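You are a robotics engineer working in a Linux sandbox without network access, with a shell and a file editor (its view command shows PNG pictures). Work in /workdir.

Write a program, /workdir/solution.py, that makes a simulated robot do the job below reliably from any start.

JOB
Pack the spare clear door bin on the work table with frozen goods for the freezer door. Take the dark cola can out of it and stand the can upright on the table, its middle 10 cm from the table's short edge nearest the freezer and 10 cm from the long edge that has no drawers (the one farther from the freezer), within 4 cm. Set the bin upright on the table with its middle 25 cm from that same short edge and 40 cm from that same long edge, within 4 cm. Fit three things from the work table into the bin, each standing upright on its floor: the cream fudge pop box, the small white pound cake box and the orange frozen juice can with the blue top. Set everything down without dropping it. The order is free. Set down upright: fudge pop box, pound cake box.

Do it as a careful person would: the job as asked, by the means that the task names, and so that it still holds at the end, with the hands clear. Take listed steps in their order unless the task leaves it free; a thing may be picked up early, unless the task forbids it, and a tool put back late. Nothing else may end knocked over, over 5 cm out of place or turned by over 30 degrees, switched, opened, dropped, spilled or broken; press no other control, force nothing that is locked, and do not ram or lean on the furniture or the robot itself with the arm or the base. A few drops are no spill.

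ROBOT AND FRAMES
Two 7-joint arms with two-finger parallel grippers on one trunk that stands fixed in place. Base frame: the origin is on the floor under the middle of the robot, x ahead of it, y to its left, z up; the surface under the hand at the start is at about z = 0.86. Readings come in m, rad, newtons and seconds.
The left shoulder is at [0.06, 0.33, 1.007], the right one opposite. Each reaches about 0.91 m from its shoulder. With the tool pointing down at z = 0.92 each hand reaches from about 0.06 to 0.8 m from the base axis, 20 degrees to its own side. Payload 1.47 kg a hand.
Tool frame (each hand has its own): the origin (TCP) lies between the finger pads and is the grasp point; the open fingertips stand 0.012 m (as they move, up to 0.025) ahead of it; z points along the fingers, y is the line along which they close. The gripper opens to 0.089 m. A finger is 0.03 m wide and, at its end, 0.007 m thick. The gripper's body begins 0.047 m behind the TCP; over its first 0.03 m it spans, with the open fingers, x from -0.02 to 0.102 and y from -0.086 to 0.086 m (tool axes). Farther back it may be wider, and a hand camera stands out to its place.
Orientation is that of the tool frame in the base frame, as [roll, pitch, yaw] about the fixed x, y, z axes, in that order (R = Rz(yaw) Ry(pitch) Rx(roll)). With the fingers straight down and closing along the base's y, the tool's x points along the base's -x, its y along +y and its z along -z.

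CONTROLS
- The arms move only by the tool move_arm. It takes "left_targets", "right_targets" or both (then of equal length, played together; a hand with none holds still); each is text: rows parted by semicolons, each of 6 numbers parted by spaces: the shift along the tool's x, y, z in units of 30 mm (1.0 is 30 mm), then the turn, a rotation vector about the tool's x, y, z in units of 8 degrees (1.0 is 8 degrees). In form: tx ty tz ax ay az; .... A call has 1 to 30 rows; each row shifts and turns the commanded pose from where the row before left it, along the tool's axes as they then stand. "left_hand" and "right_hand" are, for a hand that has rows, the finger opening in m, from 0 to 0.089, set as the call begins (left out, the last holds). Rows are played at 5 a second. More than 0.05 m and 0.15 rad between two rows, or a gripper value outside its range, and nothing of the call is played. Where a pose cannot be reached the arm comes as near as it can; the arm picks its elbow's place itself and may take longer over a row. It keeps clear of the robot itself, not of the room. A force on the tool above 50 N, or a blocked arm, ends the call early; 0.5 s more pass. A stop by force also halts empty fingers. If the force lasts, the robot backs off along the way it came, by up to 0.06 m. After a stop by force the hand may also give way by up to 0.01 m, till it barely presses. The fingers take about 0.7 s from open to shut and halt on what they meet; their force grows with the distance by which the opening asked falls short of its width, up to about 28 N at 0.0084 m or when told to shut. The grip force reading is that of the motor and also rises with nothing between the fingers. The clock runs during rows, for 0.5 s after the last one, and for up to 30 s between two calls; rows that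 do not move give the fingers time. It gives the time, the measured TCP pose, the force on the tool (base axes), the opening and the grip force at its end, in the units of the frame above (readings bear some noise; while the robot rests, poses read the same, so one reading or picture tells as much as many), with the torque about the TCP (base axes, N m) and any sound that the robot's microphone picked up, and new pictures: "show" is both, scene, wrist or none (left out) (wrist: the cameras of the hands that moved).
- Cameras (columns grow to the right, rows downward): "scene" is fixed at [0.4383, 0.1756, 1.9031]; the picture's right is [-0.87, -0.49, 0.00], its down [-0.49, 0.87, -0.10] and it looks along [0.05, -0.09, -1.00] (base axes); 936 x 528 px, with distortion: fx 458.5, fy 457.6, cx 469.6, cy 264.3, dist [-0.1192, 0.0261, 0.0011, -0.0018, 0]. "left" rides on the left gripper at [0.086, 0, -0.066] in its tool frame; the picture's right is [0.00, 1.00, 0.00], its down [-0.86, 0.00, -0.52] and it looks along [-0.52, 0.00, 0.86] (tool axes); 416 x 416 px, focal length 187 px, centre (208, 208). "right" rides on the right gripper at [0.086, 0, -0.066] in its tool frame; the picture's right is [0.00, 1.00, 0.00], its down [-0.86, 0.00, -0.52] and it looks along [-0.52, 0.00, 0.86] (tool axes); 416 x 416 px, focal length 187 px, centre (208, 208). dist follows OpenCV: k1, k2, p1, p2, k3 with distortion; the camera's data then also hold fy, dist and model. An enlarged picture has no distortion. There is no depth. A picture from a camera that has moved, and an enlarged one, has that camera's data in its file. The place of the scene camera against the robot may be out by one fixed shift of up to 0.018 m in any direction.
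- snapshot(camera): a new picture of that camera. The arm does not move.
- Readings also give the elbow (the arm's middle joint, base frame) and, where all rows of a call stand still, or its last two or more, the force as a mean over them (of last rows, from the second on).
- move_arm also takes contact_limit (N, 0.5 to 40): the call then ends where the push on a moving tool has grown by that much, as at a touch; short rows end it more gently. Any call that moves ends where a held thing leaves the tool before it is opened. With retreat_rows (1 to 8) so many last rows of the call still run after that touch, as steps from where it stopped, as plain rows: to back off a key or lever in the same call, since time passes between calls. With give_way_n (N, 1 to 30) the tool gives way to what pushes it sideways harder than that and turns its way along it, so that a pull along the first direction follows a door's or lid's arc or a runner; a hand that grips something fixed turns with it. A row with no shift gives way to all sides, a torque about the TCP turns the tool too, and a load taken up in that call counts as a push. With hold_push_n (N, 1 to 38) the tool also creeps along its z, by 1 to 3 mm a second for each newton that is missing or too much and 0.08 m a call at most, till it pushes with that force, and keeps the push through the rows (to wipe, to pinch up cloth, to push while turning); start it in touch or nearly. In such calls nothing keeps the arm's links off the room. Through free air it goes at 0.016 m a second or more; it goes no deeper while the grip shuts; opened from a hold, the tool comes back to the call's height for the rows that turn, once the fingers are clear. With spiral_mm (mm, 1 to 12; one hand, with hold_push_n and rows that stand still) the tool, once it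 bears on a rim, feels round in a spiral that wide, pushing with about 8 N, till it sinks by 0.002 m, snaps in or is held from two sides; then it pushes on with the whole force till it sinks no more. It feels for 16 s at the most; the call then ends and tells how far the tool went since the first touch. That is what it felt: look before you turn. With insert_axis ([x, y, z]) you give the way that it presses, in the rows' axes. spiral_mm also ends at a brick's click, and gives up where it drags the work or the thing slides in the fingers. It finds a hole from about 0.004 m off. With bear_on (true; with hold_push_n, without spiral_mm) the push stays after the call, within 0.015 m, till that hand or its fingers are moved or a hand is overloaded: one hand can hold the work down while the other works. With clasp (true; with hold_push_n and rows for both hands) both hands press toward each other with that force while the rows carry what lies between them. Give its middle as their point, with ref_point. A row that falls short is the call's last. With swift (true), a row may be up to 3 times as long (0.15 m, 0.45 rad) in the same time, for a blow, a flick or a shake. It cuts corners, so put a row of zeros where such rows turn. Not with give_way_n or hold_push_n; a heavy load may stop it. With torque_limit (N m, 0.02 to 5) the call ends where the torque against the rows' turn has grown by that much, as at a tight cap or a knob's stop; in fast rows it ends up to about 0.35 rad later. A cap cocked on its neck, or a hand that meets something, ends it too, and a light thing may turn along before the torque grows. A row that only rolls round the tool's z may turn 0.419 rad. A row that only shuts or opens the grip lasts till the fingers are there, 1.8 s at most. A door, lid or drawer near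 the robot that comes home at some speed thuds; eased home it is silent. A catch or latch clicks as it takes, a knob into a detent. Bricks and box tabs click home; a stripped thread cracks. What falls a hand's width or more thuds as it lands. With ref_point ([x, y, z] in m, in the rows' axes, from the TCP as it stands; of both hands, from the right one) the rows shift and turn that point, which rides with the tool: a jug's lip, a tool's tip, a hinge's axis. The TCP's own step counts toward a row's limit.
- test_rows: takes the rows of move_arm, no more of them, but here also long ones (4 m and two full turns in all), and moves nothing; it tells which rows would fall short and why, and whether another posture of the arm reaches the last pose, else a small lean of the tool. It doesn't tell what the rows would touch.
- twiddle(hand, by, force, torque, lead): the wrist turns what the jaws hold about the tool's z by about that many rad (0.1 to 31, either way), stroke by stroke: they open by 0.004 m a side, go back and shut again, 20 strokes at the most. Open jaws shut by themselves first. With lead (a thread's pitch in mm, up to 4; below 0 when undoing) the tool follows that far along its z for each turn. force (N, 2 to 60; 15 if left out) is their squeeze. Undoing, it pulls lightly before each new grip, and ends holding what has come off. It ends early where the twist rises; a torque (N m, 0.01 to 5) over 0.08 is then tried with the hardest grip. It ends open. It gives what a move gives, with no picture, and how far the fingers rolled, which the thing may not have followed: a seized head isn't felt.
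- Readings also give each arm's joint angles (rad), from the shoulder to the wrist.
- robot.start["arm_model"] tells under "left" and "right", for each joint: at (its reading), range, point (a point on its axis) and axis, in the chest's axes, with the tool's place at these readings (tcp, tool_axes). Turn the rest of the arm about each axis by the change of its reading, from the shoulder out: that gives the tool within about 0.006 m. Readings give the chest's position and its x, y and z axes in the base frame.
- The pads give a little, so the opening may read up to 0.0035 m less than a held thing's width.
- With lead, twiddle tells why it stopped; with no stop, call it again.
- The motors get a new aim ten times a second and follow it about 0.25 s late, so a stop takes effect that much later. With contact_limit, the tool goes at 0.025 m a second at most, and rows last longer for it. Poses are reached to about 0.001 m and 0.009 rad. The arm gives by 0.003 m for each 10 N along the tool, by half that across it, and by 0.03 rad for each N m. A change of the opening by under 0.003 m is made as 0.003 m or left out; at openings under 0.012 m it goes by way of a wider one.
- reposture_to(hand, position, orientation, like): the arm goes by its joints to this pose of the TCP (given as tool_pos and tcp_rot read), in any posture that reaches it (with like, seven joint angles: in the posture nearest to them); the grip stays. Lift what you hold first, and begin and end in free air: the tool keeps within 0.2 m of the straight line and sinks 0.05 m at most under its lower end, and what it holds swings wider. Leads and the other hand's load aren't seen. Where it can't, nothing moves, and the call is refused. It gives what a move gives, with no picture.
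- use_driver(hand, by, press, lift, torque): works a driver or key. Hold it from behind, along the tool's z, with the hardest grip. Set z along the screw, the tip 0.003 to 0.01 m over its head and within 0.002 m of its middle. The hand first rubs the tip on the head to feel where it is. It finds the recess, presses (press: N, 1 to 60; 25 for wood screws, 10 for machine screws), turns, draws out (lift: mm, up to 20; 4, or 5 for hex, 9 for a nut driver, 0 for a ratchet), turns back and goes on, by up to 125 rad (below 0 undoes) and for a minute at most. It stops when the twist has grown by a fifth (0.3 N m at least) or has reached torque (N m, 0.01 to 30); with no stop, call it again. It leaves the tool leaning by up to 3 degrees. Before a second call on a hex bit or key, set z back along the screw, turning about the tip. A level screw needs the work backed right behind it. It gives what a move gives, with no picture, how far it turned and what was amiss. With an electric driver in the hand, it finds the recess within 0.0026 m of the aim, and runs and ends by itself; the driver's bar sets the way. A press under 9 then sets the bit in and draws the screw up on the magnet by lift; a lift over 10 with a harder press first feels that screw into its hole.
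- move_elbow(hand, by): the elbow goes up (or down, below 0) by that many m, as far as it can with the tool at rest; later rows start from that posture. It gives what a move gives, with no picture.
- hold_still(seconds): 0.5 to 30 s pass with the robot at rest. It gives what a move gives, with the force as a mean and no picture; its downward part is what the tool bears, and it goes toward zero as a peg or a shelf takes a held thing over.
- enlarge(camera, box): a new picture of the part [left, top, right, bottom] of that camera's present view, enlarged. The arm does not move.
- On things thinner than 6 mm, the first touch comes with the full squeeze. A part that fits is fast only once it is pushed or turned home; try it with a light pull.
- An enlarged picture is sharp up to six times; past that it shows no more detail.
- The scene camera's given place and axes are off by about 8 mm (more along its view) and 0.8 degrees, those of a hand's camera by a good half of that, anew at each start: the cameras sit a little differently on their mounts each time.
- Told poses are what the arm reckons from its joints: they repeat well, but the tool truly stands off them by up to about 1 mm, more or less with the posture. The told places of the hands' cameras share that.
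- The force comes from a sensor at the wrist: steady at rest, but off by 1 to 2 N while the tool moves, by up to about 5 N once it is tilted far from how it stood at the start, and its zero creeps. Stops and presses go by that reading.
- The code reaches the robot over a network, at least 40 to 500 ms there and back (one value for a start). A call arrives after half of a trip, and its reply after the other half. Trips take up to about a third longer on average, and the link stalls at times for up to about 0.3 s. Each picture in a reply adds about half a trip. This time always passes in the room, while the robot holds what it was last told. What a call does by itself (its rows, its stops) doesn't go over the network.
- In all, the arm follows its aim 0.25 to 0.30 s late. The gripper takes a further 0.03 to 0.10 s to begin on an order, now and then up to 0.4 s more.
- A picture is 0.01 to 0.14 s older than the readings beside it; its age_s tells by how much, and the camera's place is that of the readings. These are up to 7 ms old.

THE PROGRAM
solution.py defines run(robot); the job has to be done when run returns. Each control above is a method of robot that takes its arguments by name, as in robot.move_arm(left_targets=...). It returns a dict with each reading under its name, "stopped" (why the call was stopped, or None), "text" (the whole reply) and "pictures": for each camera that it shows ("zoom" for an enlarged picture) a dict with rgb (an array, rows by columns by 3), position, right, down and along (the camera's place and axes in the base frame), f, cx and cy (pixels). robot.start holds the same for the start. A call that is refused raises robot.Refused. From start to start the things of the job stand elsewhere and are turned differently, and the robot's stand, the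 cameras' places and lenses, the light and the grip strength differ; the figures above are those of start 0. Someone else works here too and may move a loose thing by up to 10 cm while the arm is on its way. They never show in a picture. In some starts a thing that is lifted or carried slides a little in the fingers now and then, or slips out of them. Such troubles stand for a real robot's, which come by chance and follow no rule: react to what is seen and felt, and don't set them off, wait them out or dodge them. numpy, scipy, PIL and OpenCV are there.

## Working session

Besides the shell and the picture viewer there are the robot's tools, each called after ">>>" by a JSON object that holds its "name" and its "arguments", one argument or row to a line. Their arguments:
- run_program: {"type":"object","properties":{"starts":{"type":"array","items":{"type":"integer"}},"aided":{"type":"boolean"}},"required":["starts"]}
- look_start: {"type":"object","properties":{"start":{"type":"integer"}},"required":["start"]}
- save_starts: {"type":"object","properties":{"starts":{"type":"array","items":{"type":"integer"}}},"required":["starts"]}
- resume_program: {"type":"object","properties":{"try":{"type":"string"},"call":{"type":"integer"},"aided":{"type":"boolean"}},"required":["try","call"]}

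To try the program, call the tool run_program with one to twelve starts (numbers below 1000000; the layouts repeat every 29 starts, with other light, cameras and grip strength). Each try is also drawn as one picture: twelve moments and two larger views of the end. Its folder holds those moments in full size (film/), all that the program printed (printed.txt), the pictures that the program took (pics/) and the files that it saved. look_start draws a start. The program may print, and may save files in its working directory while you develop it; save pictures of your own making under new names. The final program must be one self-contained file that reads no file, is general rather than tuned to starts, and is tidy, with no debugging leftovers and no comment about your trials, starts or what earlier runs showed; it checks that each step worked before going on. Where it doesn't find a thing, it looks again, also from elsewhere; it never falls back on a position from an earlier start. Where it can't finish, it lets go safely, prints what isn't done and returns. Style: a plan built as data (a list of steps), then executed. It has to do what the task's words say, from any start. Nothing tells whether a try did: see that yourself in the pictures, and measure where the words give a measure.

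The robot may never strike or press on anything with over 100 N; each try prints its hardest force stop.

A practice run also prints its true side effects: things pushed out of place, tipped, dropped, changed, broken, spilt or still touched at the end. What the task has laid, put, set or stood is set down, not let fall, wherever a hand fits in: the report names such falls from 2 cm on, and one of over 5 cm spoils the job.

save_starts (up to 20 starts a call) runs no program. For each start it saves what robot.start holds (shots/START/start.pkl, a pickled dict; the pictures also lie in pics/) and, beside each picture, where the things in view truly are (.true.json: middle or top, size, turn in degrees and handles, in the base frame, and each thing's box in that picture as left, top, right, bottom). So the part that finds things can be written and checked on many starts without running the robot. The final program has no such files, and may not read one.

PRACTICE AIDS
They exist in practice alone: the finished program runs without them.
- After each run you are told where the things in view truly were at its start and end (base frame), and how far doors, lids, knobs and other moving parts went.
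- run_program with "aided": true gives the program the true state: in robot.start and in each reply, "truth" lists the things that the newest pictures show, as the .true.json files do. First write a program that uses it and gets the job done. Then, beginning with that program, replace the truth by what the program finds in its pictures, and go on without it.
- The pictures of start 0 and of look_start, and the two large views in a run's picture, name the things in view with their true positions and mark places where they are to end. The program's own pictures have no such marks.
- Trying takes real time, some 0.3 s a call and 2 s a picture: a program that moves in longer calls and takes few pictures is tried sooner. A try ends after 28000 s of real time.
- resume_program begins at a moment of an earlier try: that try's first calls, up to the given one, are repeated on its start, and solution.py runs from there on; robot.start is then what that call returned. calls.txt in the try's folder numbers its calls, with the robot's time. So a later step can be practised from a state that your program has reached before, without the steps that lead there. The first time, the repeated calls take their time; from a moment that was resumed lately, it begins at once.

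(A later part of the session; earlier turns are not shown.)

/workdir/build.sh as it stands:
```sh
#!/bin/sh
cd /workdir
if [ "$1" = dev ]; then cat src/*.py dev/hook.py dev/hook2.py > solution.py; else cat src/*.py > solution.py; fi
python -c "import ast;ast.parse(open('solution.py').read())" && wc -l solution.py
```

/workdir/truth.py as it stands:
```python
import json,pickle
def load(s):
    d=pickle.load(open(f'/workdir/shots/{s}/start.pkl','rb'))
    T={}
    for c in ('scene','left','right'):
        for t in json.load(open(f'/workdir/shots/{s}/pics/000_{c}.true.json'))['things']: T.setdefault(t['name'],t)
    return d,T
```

>>> {"name": "run_program", "arguments": {
  "starts": [210,211,212,213,214,215,216,217,218,219,220,221],
  "aided": false
}}

```text
start 210: the program ran to its end; ended at 338 s after 181 calls; force stops 0; side effects: none; picture: runs/063_start210/film.png
truly, at the start (base frame, m): drink can middle [0.56, 0.13, 0.921], turned 90.0 degrees; work table top [0.9, 0.1, 0.86], turned 90.0 degrees; door bin middle [0.562, 0.13, 0.908], turned 90.0 degrees; fudge pop box middle [0.55, -0.19, 0.922], turned -114.0 degrees; spare door bin top [0.56, 0.13, 0.863], turned 90.0 degrees; pound cake box middle [0.67, 0.435, 0.922], turned 150.0 degrees; frozen juice can middle [0.432, 0.348, 0.915], turned -3.0 degrees
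truly, at the end (base frame, m): drink can middle [0.301, -0.202, 0.917], turned 67.0 degrees; work table top [0.9, 0.1, 0.86], turned 90.0 degrees; door bin middle [0.45, 0.099, 0.908], turned 90.0 degrees; fudge pop box middle [0.478, 0.107, 0.926], turned -89.0 degrees; spare door bin top [0.448, 0.099, 0.863], turned 90.0 degrees; pound cake box middle [0.415, 0.045, 0.926], turned 91.0 degrees; frozen juice can middle [0.416, 0.157, 0.919], turned -3.0 degrees
truly, parts that move: cloth drawer slides from 0 (shut) to 360 (open) mm: -0 at the start, -0 to -0 on the way, -0 at the end

start 211: the program ran to its end; ended at 539 s after 277 calls; force stops 0; side effects: none; picture: runs/063_start211/film.png
truly, at the start (base frame, m): drink can middle [0.675, 0.1, 0.921], turned 90.0 degrees; work table top [0.95, 0.1, 0.86], turned 90.0 degrees; door bin middle [0.678, 0.1, 0.908], turned 90.0 degrees; fudge pop box middle [0.546, -0.145, 0.922], turned -31.0 degrees; spare door bin top [0.675, 0.1, 0.863], turned 90.0 degrees; pound cake box middle [0.895, 0.453, 0.922], turned 104.0 degrees; frozen juice can middle [0.343, 0.267, 0.915], turned -77.0 degrees; chicken bite box middle [0.955, -0.19, 0.995], turned 176.0 degrees
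truly, at the end (base frame, m): drink can middle [0.349, -0.199, 0.917], turned -180.0 degrees; work table top [0.95, 0.1, 0.86], turned 90.0 degrees; door bin middle [0.497, 0.099, 0.908], turned 90.0 degrees; fudge pop box middle [0.524, 0.107, 0.926], turned 90.0 degrees; spare door bin top [0.494, 0.099, 0.863], turned 90.0 degrees; pound cake box middle [0.462, 0.045, 0.926], turned 90.0 degrees; frozen juice can middle [0.462, 0.158, 0.919], turned -77.0 degrees
truly, parts that move: cloth drawer slides from 0 (shut) to 360 (open) mm: -0 at the start, -0 to -0 on the way, -0 at the end

start 212: the program ran to its end; ended at 379 s after 181 calls; force stops 0; side effects: none; picture: runs/063_start212/film.png
truly, at the start (base frame, m): drink can middle [0.61, 0.053, 0.921], turned 90.0 degrees; work table top [0.95, 0.1, 0.86], turned 90.0 degrees; door bin middle [0.612, 0.053, 0.908], turned 90.0 degrees; fudge pop box middle [0.564, -0.224, 0.922], turned 151.0 degrees; spare door bin top [0.61, 0.053, 0.863], turned 90.0 degrees; pound cake box middle [0.818, 0.422, 0.922], turned 65.0 degrees; frozen juice can middle [0.549, 0.462, 0.915], turned 177.0 degrees
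truly, at the end (base frame, m): drink can middle [0.35, -0.197, 0.917], turned 89.0 degrees; work table top [0.95, 0.1, 0.86], turned 90.0 degrees; door bin middle [0.503, 0.101, 0.908], turned 90.0 degrees; fudge pop box middle [0.532, 0.112, 0.926], turned -90.0 degrees; spare door bin top [0.501, 0.101, 0.863], turned 90.0 degrees; pound cake box middle [0.465, 0.048, 0.926], turned 90.0 degrees; frozen juice can middle [0.47, 0.158, 0.919], turned 177.0 degrees
truly, parts that move: cloth drawer slides from 0 (shut) to 360 (open) mm: -0 at the start, -0 to -0 on the way, -0 at the end

start 213: the program ran to its end; ended at 333 s after 197 calls; force stops 0; side effects: none; picture: runs/063_start213/film.png
truly, at the start (base frame, m): drink can middle [0.56, 0.135, 0.921], turned 90.0 degrees; work table top [0.9, 0.1, 0.86], turned 90.0 degrees; door bin middle [0.562, 0.135, 0.908], turned 90.0 degrees; fudge pop box middle [0.283, -0.054, 0.922], turned -89.0 degrees; spare door bin top [0.56, 0.135, 0.863], turned 90.0 degrees; pound cake box middle [0.643, 0.464, 0.922], turned 41.0 degrees; frozen juice can middle [0.452, 0.352, 0.915], turned 2.0 degrees
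truly, at the end (base frame, m): drink can middle [0.296, -0.199, 0.917], turned 157.0 degrees; work table top [0.9, 0.1, 0.86], turned 90.0 degrees; door bin middle [0.448, 0.1, 0.908], turned 90.0 degrees; fudge pop box middle [0.477, 0.107, 0.926], turned -90.0 degrees; spare door bin top [0.445, 0.1, 0.863], turned 90.0 degrees; pound cake box middle [0.415, 0.044, 0.926], turned 90.0 degrees; frozen juice can middle [0.414, 0.156, 0.919], turned 3.0 degrees
truly, parts that move: cloth drawer slides from 0 (shut) to 360 (open) mm: -0 at the start, -0 to -0 on the way, -0 at the end

start 214: the program ran to its end; ended at 329 s after 187 calls; force stops 0; side effects: none; picture: runs/063_start214/film.png
truly, at the start (base frame, m): drink can middle [0.607, 0.15, 0.921], turned 90.0 degrees; work table top [0.9, 0.15, 0.86], turned 90.0 degrees; door bin middle [0.609, 0.15, 0.908], turned 90.0 degrees; fudge pop box middle [0.526, -0.06, 0.922], turned 178.0 degrees; spare door bin top [0.607, 0.15, 0.863], turned 90.0 degrees; pound cake box middle [0.656, 0.417, 0.922], turned -21.0 degrees; frozen juice can middle [0.453, 0.494, 0.915], turned -89.0 degrees
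truly, at the end (base frame, m): drink can middle [0.303, -0.153, 0.917], turned 90.0 degrees; work table top [0.9, 0.15, 0.86], turned 90.0 degrees; door bin middle [0.45, 0.148, 0.908], turned 90.0 degrees; fudge pop box middle [0.477, 0.153, 0.926], turned 90.0 degrees; spare door bin top [0.448, 0.148, 0.863], turned 90.0 degrees; pound cake box middle [0.413, 0.094, 0.926], turned -90.0 degrees; frozen juice can middle [0.416, 0.205, 0.919], turned -96.0 degrees
truly, parts that move: cloth drawer slides from 0 (shut) to 360 (open) mm: -0 at the start, -0 to -0 on the way, -0 at the end

start 215: the program ran to its end; ended at 353 s after 186 calls; force stops 0; side effects: none; picture: runs/063_start215/film.png
truly, at the start (base frame, m): drink can middle [0.56, 0.08, 0.921], turned 90.0 degrees; work table top [0.9, 0.15, 0.86], turned 90.0 degrees; door bin middle [0.562, 0.08, 0.908], turned 90.0 degrees; fudge pop box middle [0.544, -0.141, 0.922], turned -3.0 degrees; spare door bin top [0.56, 0.08, 0.863], turned 90.0 degrees; pound cake box middle [0.682, 0.43, 0.922], turned 160.0 degrees; frozen juice can middle [0.309, 0.189, 0.915], turned -8.0 degrees
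truly, at the end (base frame, m): drink can middle [0.301, -0.149, 0.917], turned 90.0 degrees; work table top [0.9, 0.15, 0.86], turned 90.0 degrees; door bin middle [0.455, 0.151, 0.908], turned 90.0 degrees; fudge pop box middle [0.481, 0.155, 0.926], turned -89.0 degrees; spare door bin top [0.452, 0.151, 0.863], turned 90.0 degrees; pound cake box middle [0.419, 0.097, 0.926], turned 90.0 degrees; frozen juice can middle [0.42, 0.209, 0.919], turned -9.0 degrees
truly, parts that move: cloth drawer slides from 0 (shut) to 360 (open) mm: -0 at the start, -0 to -0 on the way, -0 at the end

start 216: the program ran to its end; ended at 344 s after 197 calls; force stops 0; side effects: none; picture: runs/063_start216/film.png
truly, at the start (base frame, m): drink can middle [0.56, 0.047, 0.921], turned 90.0 degrees; work table top [0.9, 0.1, 0.86], turned 90.0 degrees; door bin middle [0.562, 0.047, 0.908], turned 90.0 degrees; fudge pop box middle [0.462, -0.177, 0.922], turned 172.0 degrees; spare door bin top [0.56, 0.047, 0.863], turned 90.0 degrees; pound cake box middle [0.407, 0.447, 0.922], turned -159.0 degrees; frozen juice can middle [0.544, 0.388, 0.915], turned -94.0 degrees
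truly, at the end (base frame, m): drink can middle [0.3, -0.2, 0.917], turned 89.0 degrees; work table top [0.9, 0.1, 0.86], turned 90.0 degrees; door bin middle [0.45, 0.098, 0.908], turned 91.0 degrees; fudge pop box middle [0.478, 0.106, 0.926], turned -89.0 degrees; spare door bin top [0.447, 0.098, 0.863], turned 91.0 degrees; pound cake box middle [0.417, 0.042, 0.926], turned -89.0 degrees; frozen juice can middle [0.415, 0.154, 0.919], turned -94.0 degrees
truly, parts that move: cloth drawer slides from 0 (shut) to 360 (open) mm: -0 at the start, -0 to -0 on the way, -0 at the end

start 217: the program ran to its end; ended at 328 s after 196 calls; force stops 0; side effects: none; picture: runs/063_start217/film.png
truly, at the start (base frame, m): drink can middle [0.56, 0.07, 0.921], turned 90.0 degrees; work table top [0.9, 0.1, 0.86], turned 90.0 degrees; door bin middle [0.562, 0.07, 0.908], turned 90.0 degrees; fudge pop box middle [0.49, -0.214, 0.922], turned -32.0 degrees; spare door bin top [0.56, 0.07, 0.863], turned 90.0 degrees; pound cake box middle [0.75, 0.358, 0.922], turned 119.0 degrees; frozen juice can middle [0.388, 0.366, 0.915], turned -79.0 degrees
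truly, at the end (base frame, m): drink can middle [0.301, -0.198, 0.917], turned 90.0 degrees; work table top [0.9, 0.1, 0.86], turned 90.0 degrees; door bin middle [0.448, 0.101, 0.908], turned 90.0 degrees; fudge pop box middle [0.475, 0.104, 0.926], turned 90.0 degrees; spare door bin top [0.445, 0.101, 0.863], turned 90.0 degrees; pound cake box middle [0.413, 0.045, 0.926], turned 90.0 degrees; frozen juice can middle [0.414, 0.159, 0.919], turned -80.0 degrees
truly, parts that move: cloth drawer slides from 0 (shut) to 360 (open) mm: -0 at the start, -0 to -0 on the way, -0 at the end

start 218: the program ran to its end; ended at 381 s after 221 calls; force stops 0; side effects: none; picture: runs/063_start218/film.png
truly, at the start (base frame, m): drink can middle [0.61, 0.108, 0.921], turned 90.0 degrees; work table top [0.95, 0.15, 0.86], turned 90.0 degrees; door bin middle [0.612, 0.108, 0.908], turned 90.0 degrees; fudge pop box middle [0.439, -0.147, 0.922], turned 87.0 degrees; spare door bin top [0.61, 0.108, 0.863], turned 90.0 degrees; pound cake box middle [0.831, 0.335, 0.922], turned -145.0 degrees; frozen juice can middle [0.384, 0.214, 0.915], turned -92.0 degrees
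truly, at the end (base frame, m): drink can middle [0.35, -0.151, 0.917], turned 90.0 degrees; work table top [0.95, 0.15, 0.86], turned 90.0 degrees; door bin middle [0.5, 0.147, 0.908], turned 90.0 degrees; fudge pop box middle [0.525, 0.154, 0.926], turned 91.0 degrees; spare door bin top [0.497, 0.147, 0.863], turned 90.0 degrees; pound cake box middle [0.464, 0.093, 0.926], turned -89.0 degrees; frozen juice can middle [0.465, 0.205, 0.919], turned -92.0 degrees
truly, parts that move: cloth drawer slides from 0 (shut) to 360 (open) mm: -0 at the start, -0 to -0 on the way, -0 at the end

start 219: the program ran to its end; ended at 348 s after 181 calls; force stops 0; side effects: none; picture: runs/063_start219/film.png
truly, at the start (base frame, m): drink can middle [0.666, 0.1, 0.921], turned 90.0 degrees; work table top [0.9, 0.1, 0.86], turned 90.0 degrees; door bin middle [0.668, 0.1, 0.908], turned 90.0 degrees; fudge pop box middle [0.764, -0.163, 0.922], turned -125.0 degrees; spare door bin top [0.666, 0.1, 0.863], turned 90.0 degrees; pound cake box middle [0.707, 0.423, 0.922], turned -155.0 degrees; frozen juice can middle [0.511, 0.329, 0.915], turned 4.0 degrees
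truly, at the end (base frame, m): drink can middle [0.304, -0.202, 0.917], turned 113.0 degrees; work table top [0.9, 0.1, 0.86], turned 90.0 degrees; door bin middle [0.453, 0.099, 0.908], turned 90.0 degrees; fudge pop box middle [0.483, 0.11, 0.926], turned -89.0 degrees; spare door bin top [0.451, 0.099, 0.863], turned 90.0 degrees; pound cake box middle [0.417, 0.044, 0.926], turned -90.0 degrees; frozen juice can middle [0.419, 0.158, 0.919], turned 5.0 degrees
truly, parts that move: cloth drawer slides from 0 (shut) to 360 (open) mm: -0 at the start, -0 to -0 on the way, -0 at the end; kitchen scale tare button slides from 0 (shut) to 2 (open) mm: -0 at the start, -0 to -0 on the way, -0 at the end

start 220: the program ran to its end; ended at 330 s after 181 calls; force stops 0; side effects: none; picture: runs/063_start220/film.png
truly, at the start (base frame, m): drink can middle [0.56, 0.071, 0.921], turned 90.0 degrees; work table top [0.9, 0.1, 0.86], turned 90.0 degrees; door bin middle [0.562, 0.071, 0.908], turned 90.0 degrees; fudge pop box middle [0.677, -0.206, 0.922], turned 120.0 degrees; spare door bin top [0.56, 0.071, 0.863], turned 90.0 degrees; pound cake box middle [0.6, 0.377, 0.922], turned -64.0 degrees; frozen juice can middle [0.377, 0.336, 0.915], turned 10.0 degrees
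truly, at the end (base frame, m): drink can middle [0.305, -0.197, 0.917], turned 90.0 degrees; work table top [0.9, 0.1, 0.86], turned 90.0 degrees; door bin middle [0.451, 0.102, 0.908], turned 90.0 degrees; fudge pop box middle [0.48, 0.11, 0.926], turned -89.0 degrees; spare door bin top [0.449, 0.102, 0.863], turned 90.0 degrees; pound cake box middle [0.414, 0.047, 0.926], turned -90.0 degrees; frozen juice can middle [0.417, 0.159, 0.919], turned 10.0 degrees
truly, parts that move: cloth drawer slides from 0 (shut) to 360 (open) mm: -0 at the start, -0 to -0 on the way, -0 at the end; kitchen scale tare button slides from 0 (shut) to 2 (open) mm: -0 at the start, -0 to -0 on the way, -0 at the end

start 221: the program ran to its end; ended at 436 s after 232 calls; force stops 0; side effects: none; picture: runs/063_start221/film.png
truly, at the start (base frame, m): drink can middle [0.617, 0.1, 0.921], turned 90.0 degrees; work table top [0.9, 0.1, 0.86], turned 90.0 degrees; door bin middle [0.619, 0.1, 0.908], turned 90.0 degrees; fudge pop box middle [0.527, -0.196, 0.922], turned 144.0 degrees; spare door bin top [0.617, 0.1, 0.863], turned 90.0 degrees; pound cake box middle [0.704, 0.418, 0.922], turned 155.0 degrees; frozen juice can middle [0.373, 0.406, 0.915], turned -161.0 degrees
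truly, at the end (base frame, m): drink can middle [0.302, -0.199, 0.917], turned 113.0 degrees; work table top [0.9, 0.1, 0.86], turned 90.0 degrees; door bin middle [0.451, 0.102, 0.908], turned 91.0 degrees; fudge pop box middle [0.479, 0.109, 0.926], turned -89.0 degrees; spare door bin top [0.449, 0.102, 0.863], turned 91.0 degrees; pound cake box middle [0.416, 0.044, 0.926], turned 91.0 degrees; frozen juice can middle [0.417, 0.159, 0.919], turned -163.0 degrees
truly, parts that move: cloth drawer slides from 0 (shut) to 360 (open) mm: -0 at the start, -0 to -0 on the way, -0 at the end
```

```bash
cd /workdir; for f in runs/063_*/printed.txt; do echo "$f: $(cat $f)"; done
```

```text
runs/063_start210/printed.txt: 
runs/063_start211/printed.txt: 
runs/063_start212/printed.txt: 
runs/063_start213/printed.txt: 
runs/063_start214/printed.txt: 
runs/063_start215/printed.txt: 
runs/063_start216/printed.txt: 
runs/063_start217/printed.txt: 
runs/063_start218/printed.txt: 
runs/063_start219/printed.txt: 
runs/063_start220/printed.txt: 
runs/063_start221/printed.txt: 
```

View /workdir/runs/063_start211/film.png

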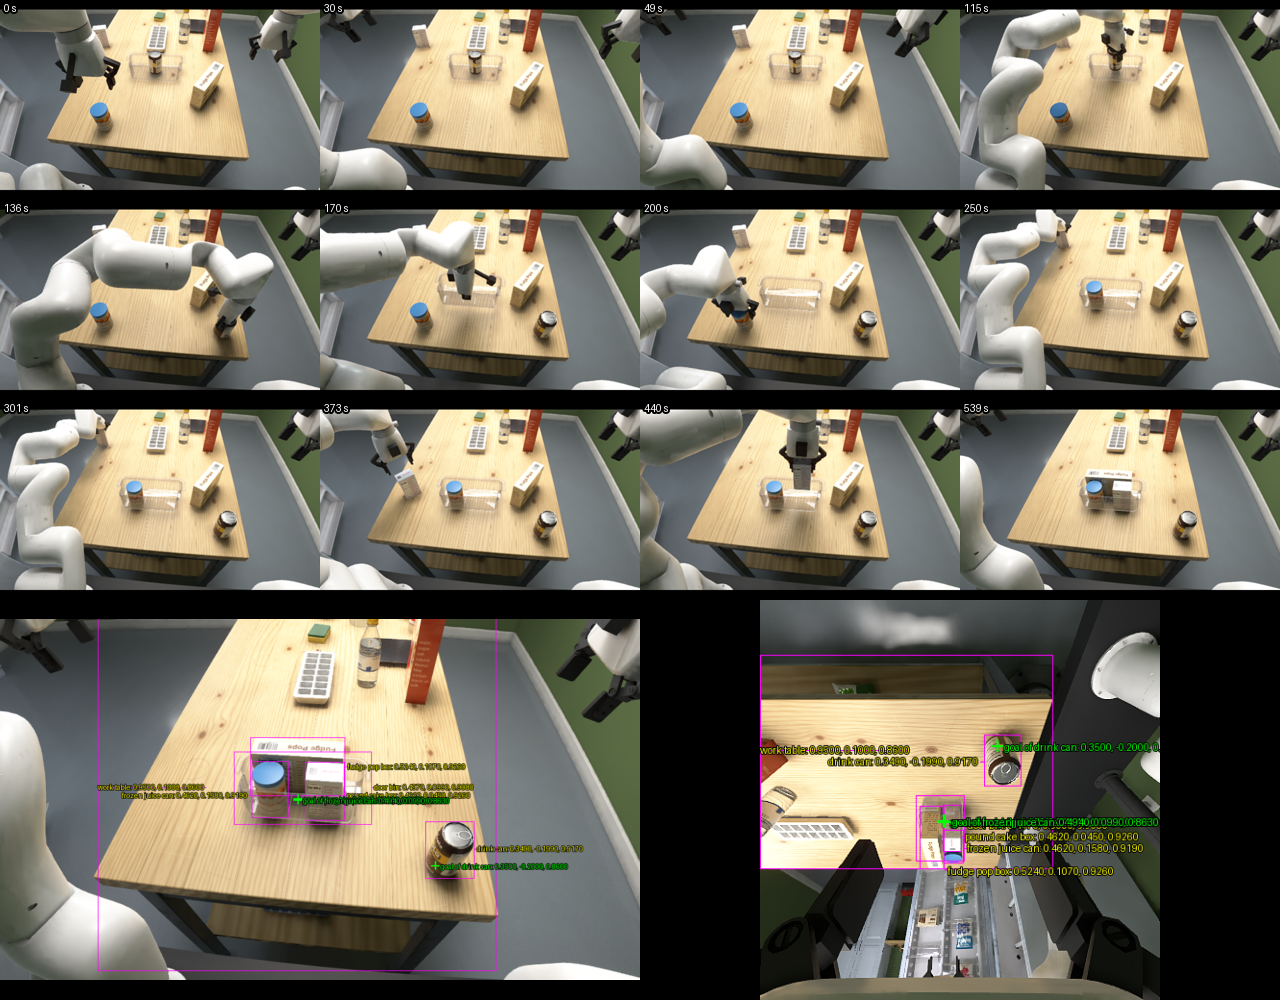

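>>> {"name": "run_program", "arguments": {
  "starts": [222,223,224,225,226,227,228,229,230,231,232,233],
  "aided": false
}}

```text
start 222: the program ran to its end; ended at 324 s after 184 calls; force stops 0; side effects: none; picture: runs/064_start222/film.png
truly, at the start (base frame, m): drink can middle [0.56, 0.148, 0.921], turned 90.0 degrees; work table top [0.9, 0.1, 0.86], turned 90.0 degrees; door bin middle [0.562, 0.148, 0.908], turned 90.0 degrees; fudge pop box middle [0.585, -0.145, 0.922], turned -3.0 degrees; spare door bin top [0.56, 0.148, 0.863], turned 90.0 degrees; pound cake box middle [0.492, 0.447, 0.922], turned -168.0 degrees; frozen juice can middle [0.247, 0.338, 0.915], turned -174.0 degrees
truly, at the end (base frame, m): drink can middle [0.301, -0.198, 0.917], turned 90.0 degrees; work table top [0.9, 0.1, 0.86], turned 90.0 degrees; door bin middle [0.451, 0.103, 0.908], turned 90.0 degrees; fudge pop box middle [0.479, 0.109, 0.926], turned 90.0 degrees; spare door bin top [0.449, 0.103, 0.863], turned 90.0 degrees; pound cake box middle [0.416, 0.048, 0.926], turned -90.0 degrees; frozen juice can middle [0.418, 0.161, 0.919], turned -174.0 degrees
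truly, parts that move: cloth drawer slides from 0 (shut) to 360 (open) mm: -0 at the start, -0 to -0 on the way, -0 at the end

start 223: the program ran to its end; ended at 322 s after 181 calls; force stops 0; side effects: none; picture: runs/064_start223/film.png
truly, at the start (base frame, m): drink can middle [0.56, 0.204, 0.921], turned 90.0 degrees; work table top [0.9, 0.15, 0.86], turned 90.0 degrees; door bin middle [0.562, 0.204, 0.908], turned 90.0 degrees; fudge pop box middle [0.491, -0.114, 0.922], turned 101.0 degrees; spare door bin top [0.56, 0.204, 0.863], turned 90.0 degrees; pound cake box middle [0.475, 0.512, 0.922], turned 85.0 degrees; frozen juice can middle [0.352, 0.399, 0.915], turned 178.0 degrees
truly, at the end (base frame, m): drink can middle [0.302, -0.151, 0.917], turned 90.0 degrees; work table top [0.9, 0.15, 0.86], turned 90.0 degrees; door bin middle [0.451, 0.149, 0.908], turned 91.0 degrees; fudge pop box middle [0.479, 0.153, 0.926], turned 91.0 degrees; spare door bin top [0.448, 0.148, 0.863], turned 91.0 degrees; pound cake box middle [0.417, 0.093, 0.926], turned 91.0 degrees; frozen juice can middle [0.416, 0.207, 0.919], turned 178.0 degrees
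truly, parts that move: cloth drawer slides from 0 (shut) to 360 (open) mm: -0 at the start, -0 to -0 on the way, -0 at the end

start 224: the program ran to its end; ended at 317 s after 178 calls; force stops 0; side effects: none; picture: runs/064_start224/film.png
truly, at the start (base frame, m): drink can middle [0.644, 0.2, 0.921], turned 90.0 degrees; work table top [0.9, 0.2, 0.86], turned 90.0 degrees; door bin middle [0.646, 0.2, 0.908], turned 90.0 degrees; fudge pop box middle [0.604, -0.088, 0.922], turned -13.0 degrees; spare door bin top [0.644, 0.2, 0.863], turned 90.0 degrees; pound cake box middle [0.775, 0.567, 0.922], turned 143.0 degrees; frozen juice can middle [0.297, 0.399, 0.915], turned -94.0 degrees
truly, at the end (base frame, m): drink can middle [0.302, -0.099, 0.917], turned 90.0 degrees; work table top [0.9, 0.2, 0.86], turned 90.0 degrees; door bin middle [0.448, 0.197, 0.908], turned 91.0 degrees; fudge pop box middle [0.474, 0.206, 0.926], turned 91.0 degrees; spare door bin top [0.446, 0.197, 0.863], turned 91.0 degrees; pound cake box middle [0.414, 0.142, 0.926], turned 91.0 degrees; frozen juice can middle [0.413, 0.255, 0.919], turned -95.0 degrees

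start 225: the program ran to its end; ended at 352 s after 184 calls; force stops 0; side effects: none; picture: runs/064_start225/film.png
truly, at the start (base frame, m): drink can middle [0.56, 0.144, 0.921], turned 90.0 degrees; work table top [0.9, 0.1, 0.86], turned 90.0 degrees; door bin middle [0.562, 0.144, 0.908], turned 90.0 degrees; fudge pop box middle [0.534, -0.221, 0.922], turned -31.0 degrees; spare door bin top [0.56, 0.144, 0.863], turned 90.0 degrees; pound cake box middle [0.405, 0.445, 0.922], turned -16.0 degrees; frozen juice can middle [0.28, 0.227, 0.915], turned 8.0 degrees; chicken bite box middle [0.84, -0.146, 0.995], turned 176.0 degrees
truly, at the end (base frame, m): drink can middle [0.301, -0.198, 0.917], turned 90.0 degrees; work table top [0.9, 0.1, 0.86], turned 90.0 degrees; door bin middle [0.449, 0.099, 0.908], turned 90.0 degrees; fudge pop box middle [0.476, 0.105, 0.926], turned 90.0 degrees; spare door bin top [0.446, 0.099, 0.863], turned 90.0 degrees; pound cake box middle [0.413, 0.045, 0.926], turned -90.0 degrees; frozen juice can middle [0.415, 0.157, 0.919], turned 8.0 degrees
truly, parts that move: cloth drawer slides from 0 (shut) to 360 (open) mm: -0 at the start, -0 to -0 on the way, -0 at the end

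start 226: the program ran to its end; ended at 354 s after 179 calls; force stops 0; side effects: none; picture: runs/064_start226/film.png
truly, at the start (base frame, m): drink can middle [0.56, 0.16, 0.921], turned 90.0 degrees; work table top [0.9, 0.1, 0.86], turned 90.0 degrees; door bin middle [0.562, 0.16, 0.908], turned 90.0 degrees; fudge pop box middle [0.467, -0.183, 0.922], turned -152.0 degrees; spare door bin top [0.56, 0.16, 0.863], turned 90.0 degrees; pound cake box middle [0.365, 0.333, 0.922], turned 67.0 degrees; frozen juice can middle [0.339, 0.427, 0.915], turned -90.0 degrees; chicken bite box middle [0.84, -0.13, 0.995], turned 176.0 degrees
truly, at the end (base frame, m): drink can middle [0.302, -0.201, 0.917], turned 113.0 degrees; work table top [0.9, 0.1, 0.86], turned 90.0 degrees; door bin middle [0.45, 0.098, 0.908], turned 91.0 degrees; fudge pop box middle [0.478, 0.106, 0.926], turned -89.0 degrees; spare door bin top [0.447, 0.098, 0.863], turned 91.0 degrees; pound cake box middle [0.414, 0.044, 0.926], turned 90.0 degrees; frozen juice can middle [0.416, 0.158, 0.919], turned -45.0 degrees
truly, parts that move: cloth drawer slides from 0 (shut) to 360 (open) mm: -0 at the start, -0 to -0 on the way, -0 at the end

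start 227: the program ran to its end; ended at 313 s after 186 calls; force stops 0; side effects: none; picture: runs/064_start227/film.png
truly, at the start (base frame, m): drink can middle [0.61, 0.042, 0.921], turned 90.0 degrees; work table top [0.95, 0.1, 0.86], turned 90.0 degrees; door bin middle [0.612, 0.042, 0.908], turned 90.0 degrees; fudge pop box middle [0.681, -0.234, 0.922], turned -14.0 degrees; spare door bin top [0.61, 0.042, 0.863], turned 90.0 degrees; pound cake box middle [0.447, 0.44, 0.922], turned -96.0 degrees; frozen juice can middle [0.498, 0.349, 0.915], turned -179.0 degrees
truly, at the end (base frame, m): drink can middle [0.349, -0.201, 0.917], turned 90.0 degrees; work table top [0.95, 0.1, 0.86], turned 90.0 degrees; door bin middle [0.495, 0.097, 0.908], turned 90.0 degrees; fudge pop box middle [0.522, 0.108, 0.926], turned 90.0 degrees; pound cake box middle [0.461, 0.043, 0.926], turned -90.0 degrees; frozen juice can middle [0.462, 0.155, 0.919], turned -157.0 degrees
truly, parts that move: cloth drawer slides from 0 (shut) to 360 (open) mm: -0 at the start, -0 to -0 on the way, -0 at the end

start 228: the program ran to its end; ended at 402 s after 185 calls; force stops 0; side effects: none; picture: runs/064_start228/film.png
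truly, at the start (base frame, m): drink can middle [0.67, 0.1, 0.921], turned 90.0 degrees; work table top [0.95, 0.1, 0.86], turned 90.0 degrees; door bin middle [0.672, 0.1, 0.908], turned 90.0 degrees; fudge pop box middle [0.62, -0.215, 0.922], turned -32.0 degrees; spare door bin top [0.67, 0.1, 0.863], turned 90.0 degrees; pound cake box middle [0.772, 0.38, 0.922], turned -112.0 degrees; frozen juice can middle [0.316, 0.433, 0.915], turned 173.0 degrees
truly, at the end (base frame, m): drink can middle [0.353, -0.202, 0.917], turned 90.0 degrees; work table top [0.95, 0.1, 0.86], turned 90.0 degrees; door bin middle [0.503, 0.1, 0.908], turned 90.0 degrees; fudge pop box middle [0.532, 0.106, 0.926], turned 91.0 degrees; spare door bin top [0.5, 0.1, 0.863], turned 90.0 degrees; pound cake box middle [0.466, 0.045, 0.926], turned -90.0 degrees; frozen juice can middle [0.468, 0.157, 0.919], turned 172.0 degrees
truly, parts that move: cloth drawer slides from 0 (shut) to 360 (open) mm: -0 at the start, -0 to -0 on the way, -0 at the end

start 229: the program ran to its end; ended at 388 s after 218 calls; force stops 0; side effects: none; picture: runs/064_start229/film.png
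truly, at the start (base frame, m): drink can middle [0.706, 0.1, 0.921], turned 90.0 degrees; work table top [0.95, 0.1, 0.86], turned 90.0 degrees; door bin middle [0.708, 0.1, 0.908], turned 90.0 degrees; fudge pop box middle [0.605, -0.134, 0.922], turned -177.0 degrees; spare door bin top [0.706, 0.1, 0.863], turned 90.0 degrees; pound cake box middle [0.592, 0.323, 0.922], turned 85.0 degrees; frozen juice can middle [0.478, 0.316, 0.915], turned -177.0 degrees
truly, at the end (base frame, m): drink can middle [0.352, -0.2, 0.917], turned 91.0 degrees; work table top [0.95, 0.1, 0.86], turned 90.0 degrees; door bin middle [0.498, 0.098, 0.908], turned 91.0 degrees; fudge pop box middle [0.527, 0.102, 0.926], turned -89.0 degrees; spare door bin top [0.496, 0.098, 0.863], turned 91.0 degrees; pound cake box middle [0.464, 0.042, 0.926], turned 91.0 degrees; frozen juice can middle [0.464, 0.154, 0.919], turned -175.0 degrees
truly, parts that move: cloth drawer slides from 0 (shut) to 360 (open) mm: -0 at the start, -0 to -0 on the way, -0 at the end; kitchen scale tare button slides from 0 (shut) to 2 (open) mm: -0 at the start, -0 to -0 on the way, -0 at the end

start 230: the program ran to its end; ended at 391 s after 225 calls; force stops 0; side effects: none; picture: runs/064_start230/film.png
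truly, at the start (base frame, m): drink can middle [0.601, 0.1, 0.921], turned 90.0 degrees; work table top [0.9, 0.1, 0.86], turned 90.0 degrees; door bin middle [0.603, 0.1, 0.908], turned 90.0 degrees; fudge pop box middle [0.582, -0.157, 0.922], turned -61.0 degrees; spare door bin top [0.601, 0.1, 0.863], turned 90.0 degrees; pound cake box middle [0.72, 0.411, 0.922], turned -123.0 degrees; frozen juice can middle [0.254, 0.409, 0.915], turned -85.0 degrees
truly, at the end (base frame, m): drink can middle [0.3, -0.201, 0.917], turned 89.0 degrees; work table top [0.9, 0.1, 0.86], turned 90.0 degrees; door bin middle [0.451, 0.1, 0.908], turned 90.0 degrees; fudge pop box middle [0.478, 0.11, 0.926], turned -90.0 degrees; spare door bin top [0.448, 0.1, 0.863], turned 90.0 degrees; pound cake box middle [0.413, 0.047, 0.926], turned -90.0 degrees; frozen juice can middle [0.417, 0.158, 0.919], turned -84.0 degrees
truly, parts that move: cloth drawer slides from 0 (shut) to 360 (open) mm: -0 at the start, -0 to -0 on the way, -0 at the end

start 231: the program ran to its end; ended at 327 s after 179 calls; force stops 0; side effects: none; picture: runs/064_start231/film.png
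truly, at the start (base frame, m): drink can middle [0.61, 0.135, 0.921], turned 90.0 degrees; work table top [0.95, 0.1, 0.86], turned 90.0 degrees; door bin middle [0.612, 0.135, 0.908], turned 90.0 degrees; fudge pop box middle [0.6, -0.189, 0.922], turned -179.0 degrees; spare door bin top [0.61, 0.135, 0.863], turned 90.0 degrees; pound cake box middle [0.813, 0.332, 0.922], turned 61.0 degrees; frozen juice can middle [0.361, 0.472, 0.915], turned -178.0 degrees
truly, at the end (base frame, m): drink can middle [0.349, -0.202, 0.917], turned 135.0 degrees; work table top [0.95, 0.1, 0.86], turned 90.0 degrees; door bin middle [0.498, 0.098, 0.908], turned 91.0 degrees; fudge pop box middle [0.524, 0.109, 0.926], turned -89.0 degrees; spare door bin top [0.495, 0.098, 0.863], turned 91.0 degrees; pound cake box middle [0.459, 0.045, 0.926], turned 91.0 degrees; frozen juice can middle [0.463, 0.156, 0.919], turned -178.0 degrees
truly, parts that move: cloth drawer slides from 0 (shut) to 360 (open) mm: -0 at the start, -0 to -0 on the way, -0 at the end

start 232: the program ran to its end; ended at 325 s after 180 calls; force stops 0; side effects: none; picture: runs/064_start232/film.png
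truly, at the start (base frame, m): drink can middle [0.56, 0.031, 0.921], turned 90.0 degrees; work table top [0.9, 0.1, 0.86], turned 90.0 degrees; door bin middle [0.562, 0.031, 0.908], turned 90.0 degrees; fudge pop box middle [0.531, -0.24, 0.922], turned -170.0 degrees; spare door bin top [0.56, 0.031, 0.863], turned 90.0 degrees; pound cake box middle [0.614, 0.316, 0.922], turned 134.0 degrees; frozen juice can middle [0.42, 0.473, 0.915], turned -178.0 degrees
truly, at the end (base frame, m): drink can middle [0.303, -0.201, 0.917], turned 90.0 degrees; work table top [0.9, 0.1, 0.86], turned 90.0 degrees; door bin middle [0.451, 0.097, 0.908], turned 91.0 degrees; fudge pop box middle [0.481, 0.102, 0.926], turned -89.0 degrees; spare door bin top [0.449, 0.097, 0.863], turned 91.0 degrees; pound cake box middle [0.416, 0.041, 0.926], turned 91.0 degrees; frozen juice can middle [0.416, 0.153, 0.919], turned -178.0 degrees
truly, parts that move: cloth drawer slides from 0 (shut) to 360 (open) mm: -0 at the start, -0 to -0 on the way, -0 at the end

start 233: the program ran to its end; ended at 117 s after 54 calls; force stops 0; side effects: none; picture: runs/064_start233/film.png
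truly, at the start (base frame, m): drink can middle [0.641, 0.1, 0.921], turned 90.0 degrees; work table top [0.9, 0.1, 0.86], turned 90.0 degrees; door bin middle [0.643, 0.1, 0.908], turned 90.0 degrees; fudge pop box middle [0.7, -0.17, 0.922], turned 159.0 degrees; spare door bin top [0.641, 0.1, 0.863], turned 90.0 degrees; pound cake box middle [0.418, 0.334, 0.922], turned 47.0 degrees; frozen juice can middle [0.543, 0.431, 0.915], turned -89.0 degrees
truly, at the end (base frame, m): drink can middle [0.299, -0.203, 0.917], turned -158.0 degrees; work table top [0.9, 0.1, 0.86], turned 90.0 degrees; door bin middle [0.643, 0.1, 0.908], turned 90.0 degrees; fudge pop box middle [0.7, -0.17, 0.922], turned 159.0 degrees; spare door bin top [0.641, 0.1, 0.863], turned 90.0 degrees; pound cake box middle [0.418, 0.334, 0.922], turned 47.0 degrees; frozen juice can middle [0.543, 0.431, 0.915], turned -89.0 degrees
truly, parts that move: cloth drawer slides from 0 (shut) to 360 (open) mm: -0 at the start, -0 to -0 on the way, -0 at the end
Setback: no way was found to move the door bin
Setback: no way was found to move the door bin
Setback: no way was found to move the door bin
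Setback: no way was found to move the door bin
Setback: no way was found to move the door bin
Not done: stand the door bin at its place on the table
Not done: stand the frozen juice can in the bin
Not done: stand the pound cake box in the bin
Not done: stand the fudge pop box in the bin
```

View /workdir/runs/064_start233/film.png

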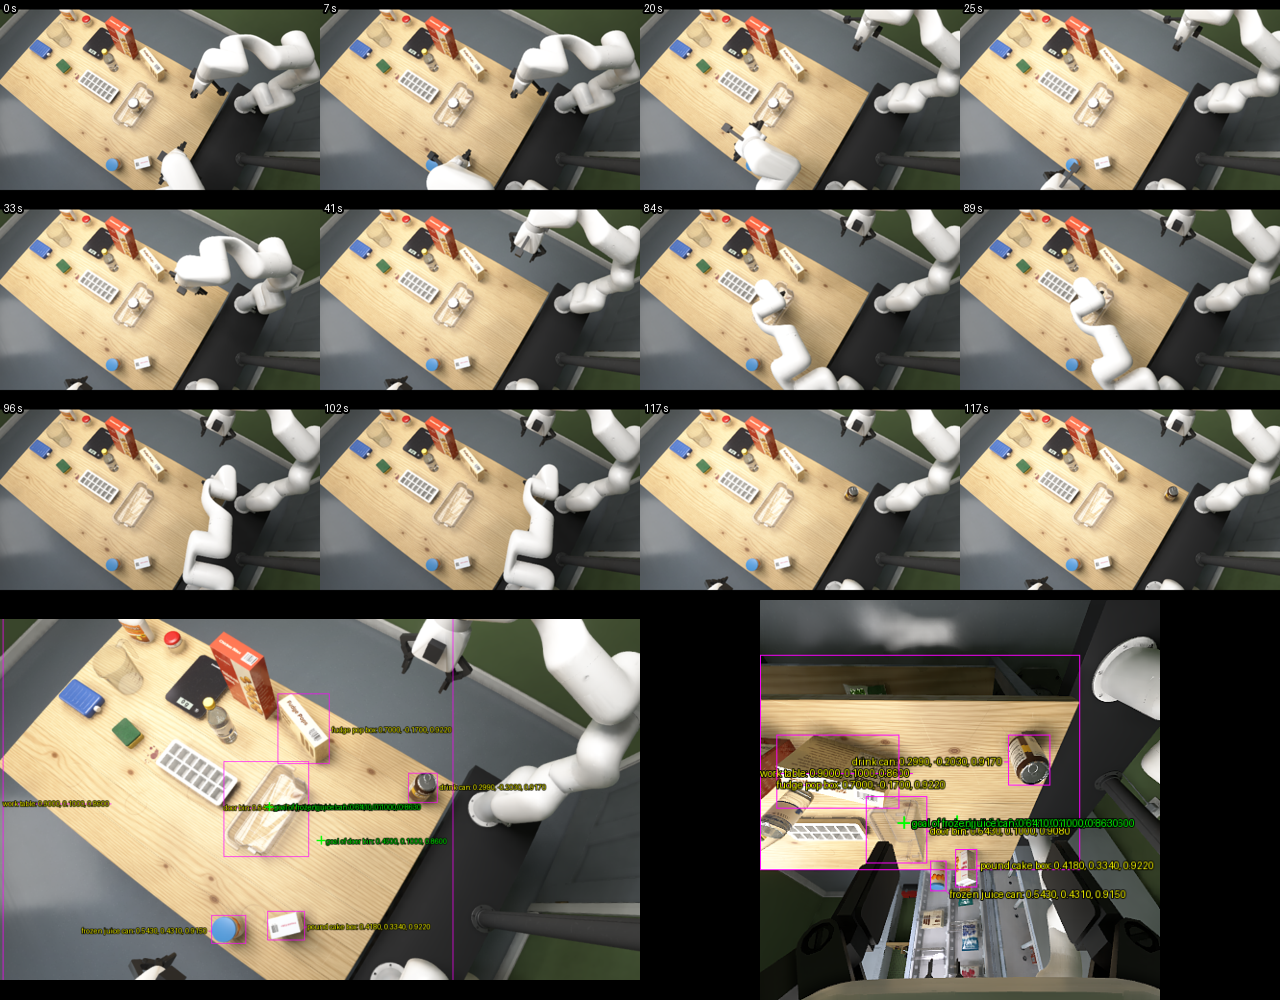

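```bash
cd /workdir && cat runs/064_start233/calls.txt | cut -c1-130 | tail -32; ls runs/064_start233 runs/064_start233/pics | head -50; cat dev/plansim.py; cat dev/load.py | head -40
```

```text
23 41.2 s reposture_to
24 41.4 s snapshot
25 45.6 s reposture_to
26 45.8 s snapshot
27 76.4 s move_arm
28 76.6 s snapshot
29 76.8 s snapshot
30 77.1 s snapshot
31 77.3 s enlarge
32 79.2 s move_arm
33 83.9 s move_arm
34 85.0 s move_arm
35 86.6 s move_arm
36 87.5 s move_arm
37 89.4 s move_arm
38 96.1 s move_arm
39 97.0 s move_arm
40 97.1 s snapshot
41 97.3 s enlarge
42 99.0 s move_arm
43 100.1 s move_arm
44 101.0 s move_arm
45 101.9 s move_arm
46 104.5 s move_arm
47 105.9 s move_arm
48 106.7 s move_arm
49 107.8 s move_arm
50 109.7 s move_arm
51 110.8 s move_arm
52 110.9 s snapshot
53 111.2 s enlarge
54 117.3 s move_arm
runs/064_start233:
calls.txt
film
film.png
pics
printed.txt
solution.py

runs/064_start233/pics:
000_left.json
000_left.png
000_right.json
000_right.png
000_scene.json
000_scene.png
010_left.json
010_left.png
013_left.json
013_left.png
015_left.json
015_left.png
017_left.json
017_left.png
020_left.json
020_left.png
023_right.json
023_right.png
025_right.json
025_right.png
027_right.json
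027_right.png
030_right.json
030_right.png
032_right.json
032_right.png
035_left.json
035_left.png
036_right.json
036_right.png
037_left.json
037_left.png
038_zoom.json
038_zoom.png
050_left.json
050_left.png
051_zoom.json
051_zoom.png
064_left.json
064_left.png
065_zoom.json
exec(open('/workdir/dev/load.py').read()); sys.path.insert(0,'/workdir')
from truth import load
S=pickle.load(open('/workdir/dev/states.pkl','rb'))
def world(l):
    class R: Refused=KeyError
    r=R(); r.start=load(l)[0]; w=Worker(r); b=w.bench; s=S[l]
    b.corner,b.width,b.ground=s['corner'],s['width'],s['ground']
    for k,p in s['places'].items(): b.things[k].place=p.copy()
    for a in w.arms:
        a.aim=tool_frame(REST[a.side])
        def go(*way,a=a,**k):
            q=a.postures(trace([a.pose,*way],0.03,0.1))[0]; w.q6=min(w.q6,abs(q[:,5]).min()); a.aim=tool_frame(way[-1])
        def play(frames,opening=None,a=a,**k):
            q=a.reading('joint angles')[None]
            for f in frames:
                q,_,j=a.solve(q,f[:3,3],f[:3,:3],False); w.q6=min(w.q6,q[0,5]); w.q3=max(w.q3,abs(q[0,2])); w.ey=min(w.ey,a.forearm_room(j)[0]+0.115)
            a.aim=frames[-1]; a.reply={a.side+'_joint angles':q[0],a.side+'_elbow':j[0,3]}
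        def up(a=a):
            w.ups+=1; a.reply={a.side+'_joint angles':a.postures(a.pose[None])[0][0],a.side+'_elbow':a.joints(a.pose)[3]}
        def ss(fr,a=a):
            n=Arm.safe_stretch(a,fr); w.splits+=n<len(fr); return n
        a.play=play; a.raise_elbow=up; a.safe_stretch=ss; a.set_fingers=lambda o:None; w.ups=0; up()
    w.log=[]; w.q6=9
    def bring(thing,goals):
        g=goals(); t=w.choose(thing,g); h=t.hold; a=h.arm; w.q6=w.ey=9; w.splits=w.q3=0
        w.rest(w.partner(a)); w.travel(a,h.hover,h.opening); a.go(h.grip); a.go(*t.way); a.go(t.landing)
        lever=[np.linalg.norm((tool_frame(p)@h.held)[:2,3]-p[:2]) for p in (h.grip,t.landing)]
        thing.place=b.settled(thing,tool_frame(t.landing)@h.held); w.withdraw(a)
        w.log.append('%s%s%s(%.2f,%.2f%s%s)'%(a.side[0].upper(),thing.name.split()[-2][:4],'' if any(t.goal is x for x in g) else '*%s'%np.round(t.landing[[0,1,3]],2).tolist(),h.grip[4],t.landing[4],
            ' q%.2f'%w.q6 if w.q6<0.7 else '',' e%.0f'%(1000*max(lever)) if max(lever)>0.004 and thing is not b.bin else '')+(' SPLIT%d'%w.splits if w.splits else '')+(' c%.2f'%w.ey if w.ey<0.13 else '')+(' q3=%.1f'%w.q3 if w.q3>1 else '')+(' '+str(np.round(a.postures(np.array([h.hover,h.grip,t.landing,t.way[-1]]))[0][:,4:6],2).tolist()).replace(' ','') if abs(t.landing[4])>0.45 else '')+('w50' if 'cake' in thing.name and h.width<0.06 else ''))
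    w.bring=bring; w.inspect=lambda:None; w.take_stock=lambda:None
    return w
if __name__=='__main__':
    for l in [int(x) for x in sys.argv[1:]] or sorted(S):
        w=world(l); t0=time.time(); execute(w)
        print(l,' '.join(w.log).replace('(0.00,0.00)','').replace('-0.00','0').replace('0.00','0').replace('(0,0)',''),'LEFT' if steps_left(w.bench) else '','%.0fs'%(time.time()-t0),flush=True)
import pickle,glob,os,sys,time
exec(''.join(open(f).read() for f in sorted(glob.glob('/workdir/src/*.py'))))
np.set_printoptions(suppress=True,linewidth=170,precision=1)
NAMES={'juice':'frozen juice can','cola':'drink can','fudge':'fudge pop box','cake':'pound cake box','bin':'door bin'}
def survey(f):
    out,T=pickle.load(open(f,'rb'))
    c=f+'.mount'
    by={s:[View(o[1],o[2],o[3],np.zeros(6)) for o in out if o[0]==s] for s in ('left','right')}
    if not os.path.exists(c): pickle.dump(calibrate(by),open(c,'wb'))
    m=pickle.load(open(c,'rb'))
    return [View(o[1],o[2],o[3],m[o[0]]) for o in out],T,m
def err(key,place,t):
    c=np.array(t['centre']); p=place[:3,3].copy()
    if key=='bin': p=outward(place,np.array([0.002,0,0.048]))
    if key=='bin': dy=wrap(heading(place[:3,0])+PI/2-np.radians(t['yaw']))
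    elif key in('fudge','cake') and not t['tilt']: dy=wrap(heading(place[:3,0])-np.radians(t['yaw']),PI)
    else: dy=0
    return np.r_[(p-c)*1000,np.degrees(dy)]
def draw(view,things,scale=1):
    im=np.clip(view.rgb-10,0,255).astype(np.uint8)[...,::-1].copy(); im=cv2.resize(im,None,fx=scale,fy=scale,interpolation=cv2.INTER_CUBIC)
    for th,pl in things:
        seg,_=th.edges(view,pl)
        for a,b in ((view.project(outward(pl,seg))+.5)*scale-.5).clip(-3000,3000):
            b=a+(b-a)*.6; cv2.line(im,tuple((a*16).astype(int)),tuple((b*16).astype(int)),(0,200,0),1,cv2.LINE_AA,4)
    return im
def state(run,n,tag=None):
    from truth import load
    V=pickle.load(open('/workdir/runs/%s/views.pkl'%run,'rb'))
    class R: Refused=KeyError
    r=R(); r.start=load(int(run.split('start')[1])%29)[0]; w=Worker(r); b=w.bench
    first=[x for x in V if x['n']==V[0]['n']]; nxt=[x for x in V if x['n']>V[0]['n']]
    views=[View(*v) for v in first[0]['views']]; b.find_table(views)
    for k,p in (nxt[0] if nxt else first[-1])['places'].items(): b.things[k].place=p
    b.map_clutter(views)
    rec=[x for x in V if x['n']==n and tag in (None,x['tag'])][-1]
    for k,p in rec['places'].items(): b.things[k].place=p
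    return w,rec
```

```bash
cd /workdir && ./build.sh dev
```

```text
1912 solution.py
```

>>> {"name": "run_program", "arguments": {
  "starts": [233],
  "aided": true
}}

```text
start 233: the program ran to its end; ended at 114 s after 54 calls; force stops 0; side effects: none; picture: runs/065_start233/film.png
truly, at the start (base frame, m): drink can middle [0.641, 0.1, 0.921], turned 90.0 degrees; work table top [0.9, 0.1, 0.86], turned 90.0 degrees; door bin middle [0.643, 0.1, 0.908], turned 90.0 degrees; fudge pop box middle [0.7, -0.17, 0.922], turned 159.0 degrees; spare door bin top [0.641, 0.1, 0.863], turned 90.0 degrees; pound cake box middle [0.418, 0.334, 0.922], turned 47.0 degrees; frozen juice can middle [0.543, 0.431, 0.915], turned -89.0 degrees
truly, at the end (base frame, m): drink can middle [0.299, -0.204, 0.917], turned -158.0 degrees; work table top [0.9, 0.1, 0.86], turned 90.0 degrees; door bin middle [0.643, 0.1, 0.908], turned 90.0 degrees; fudge pop box middle [0.7, -0.17, 0.922], turned 159.0 degrees; spare door bin top [0.641, 0.1, 0.863], turned 90.0 degrees; pound cake box middle [0.418, 0.334, 0.922], turned 47.0 degrees; frozen juice can middle [0.543, 0.431, 0.915], turned -89.0 degrees
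truly, parts that move: cloth drawer slides from 0 (shut) to 360 (open) mm: -0 at the start, -0 to -0 on the way, -0 at the end
Setback: no way was found to move the door bin
Setback: no way was found to move the door bin
Setback: no way was found to move the door bin
Setback: no way was found to move the door bin
Setback: no way was found to move the door bin
Not done: stand the door bin at its place on the table
Not done: stand the frozen juice can in the bin
Not done: stand the pound cake box in the bin
Not done: stand the fudge pop box in the bin
```

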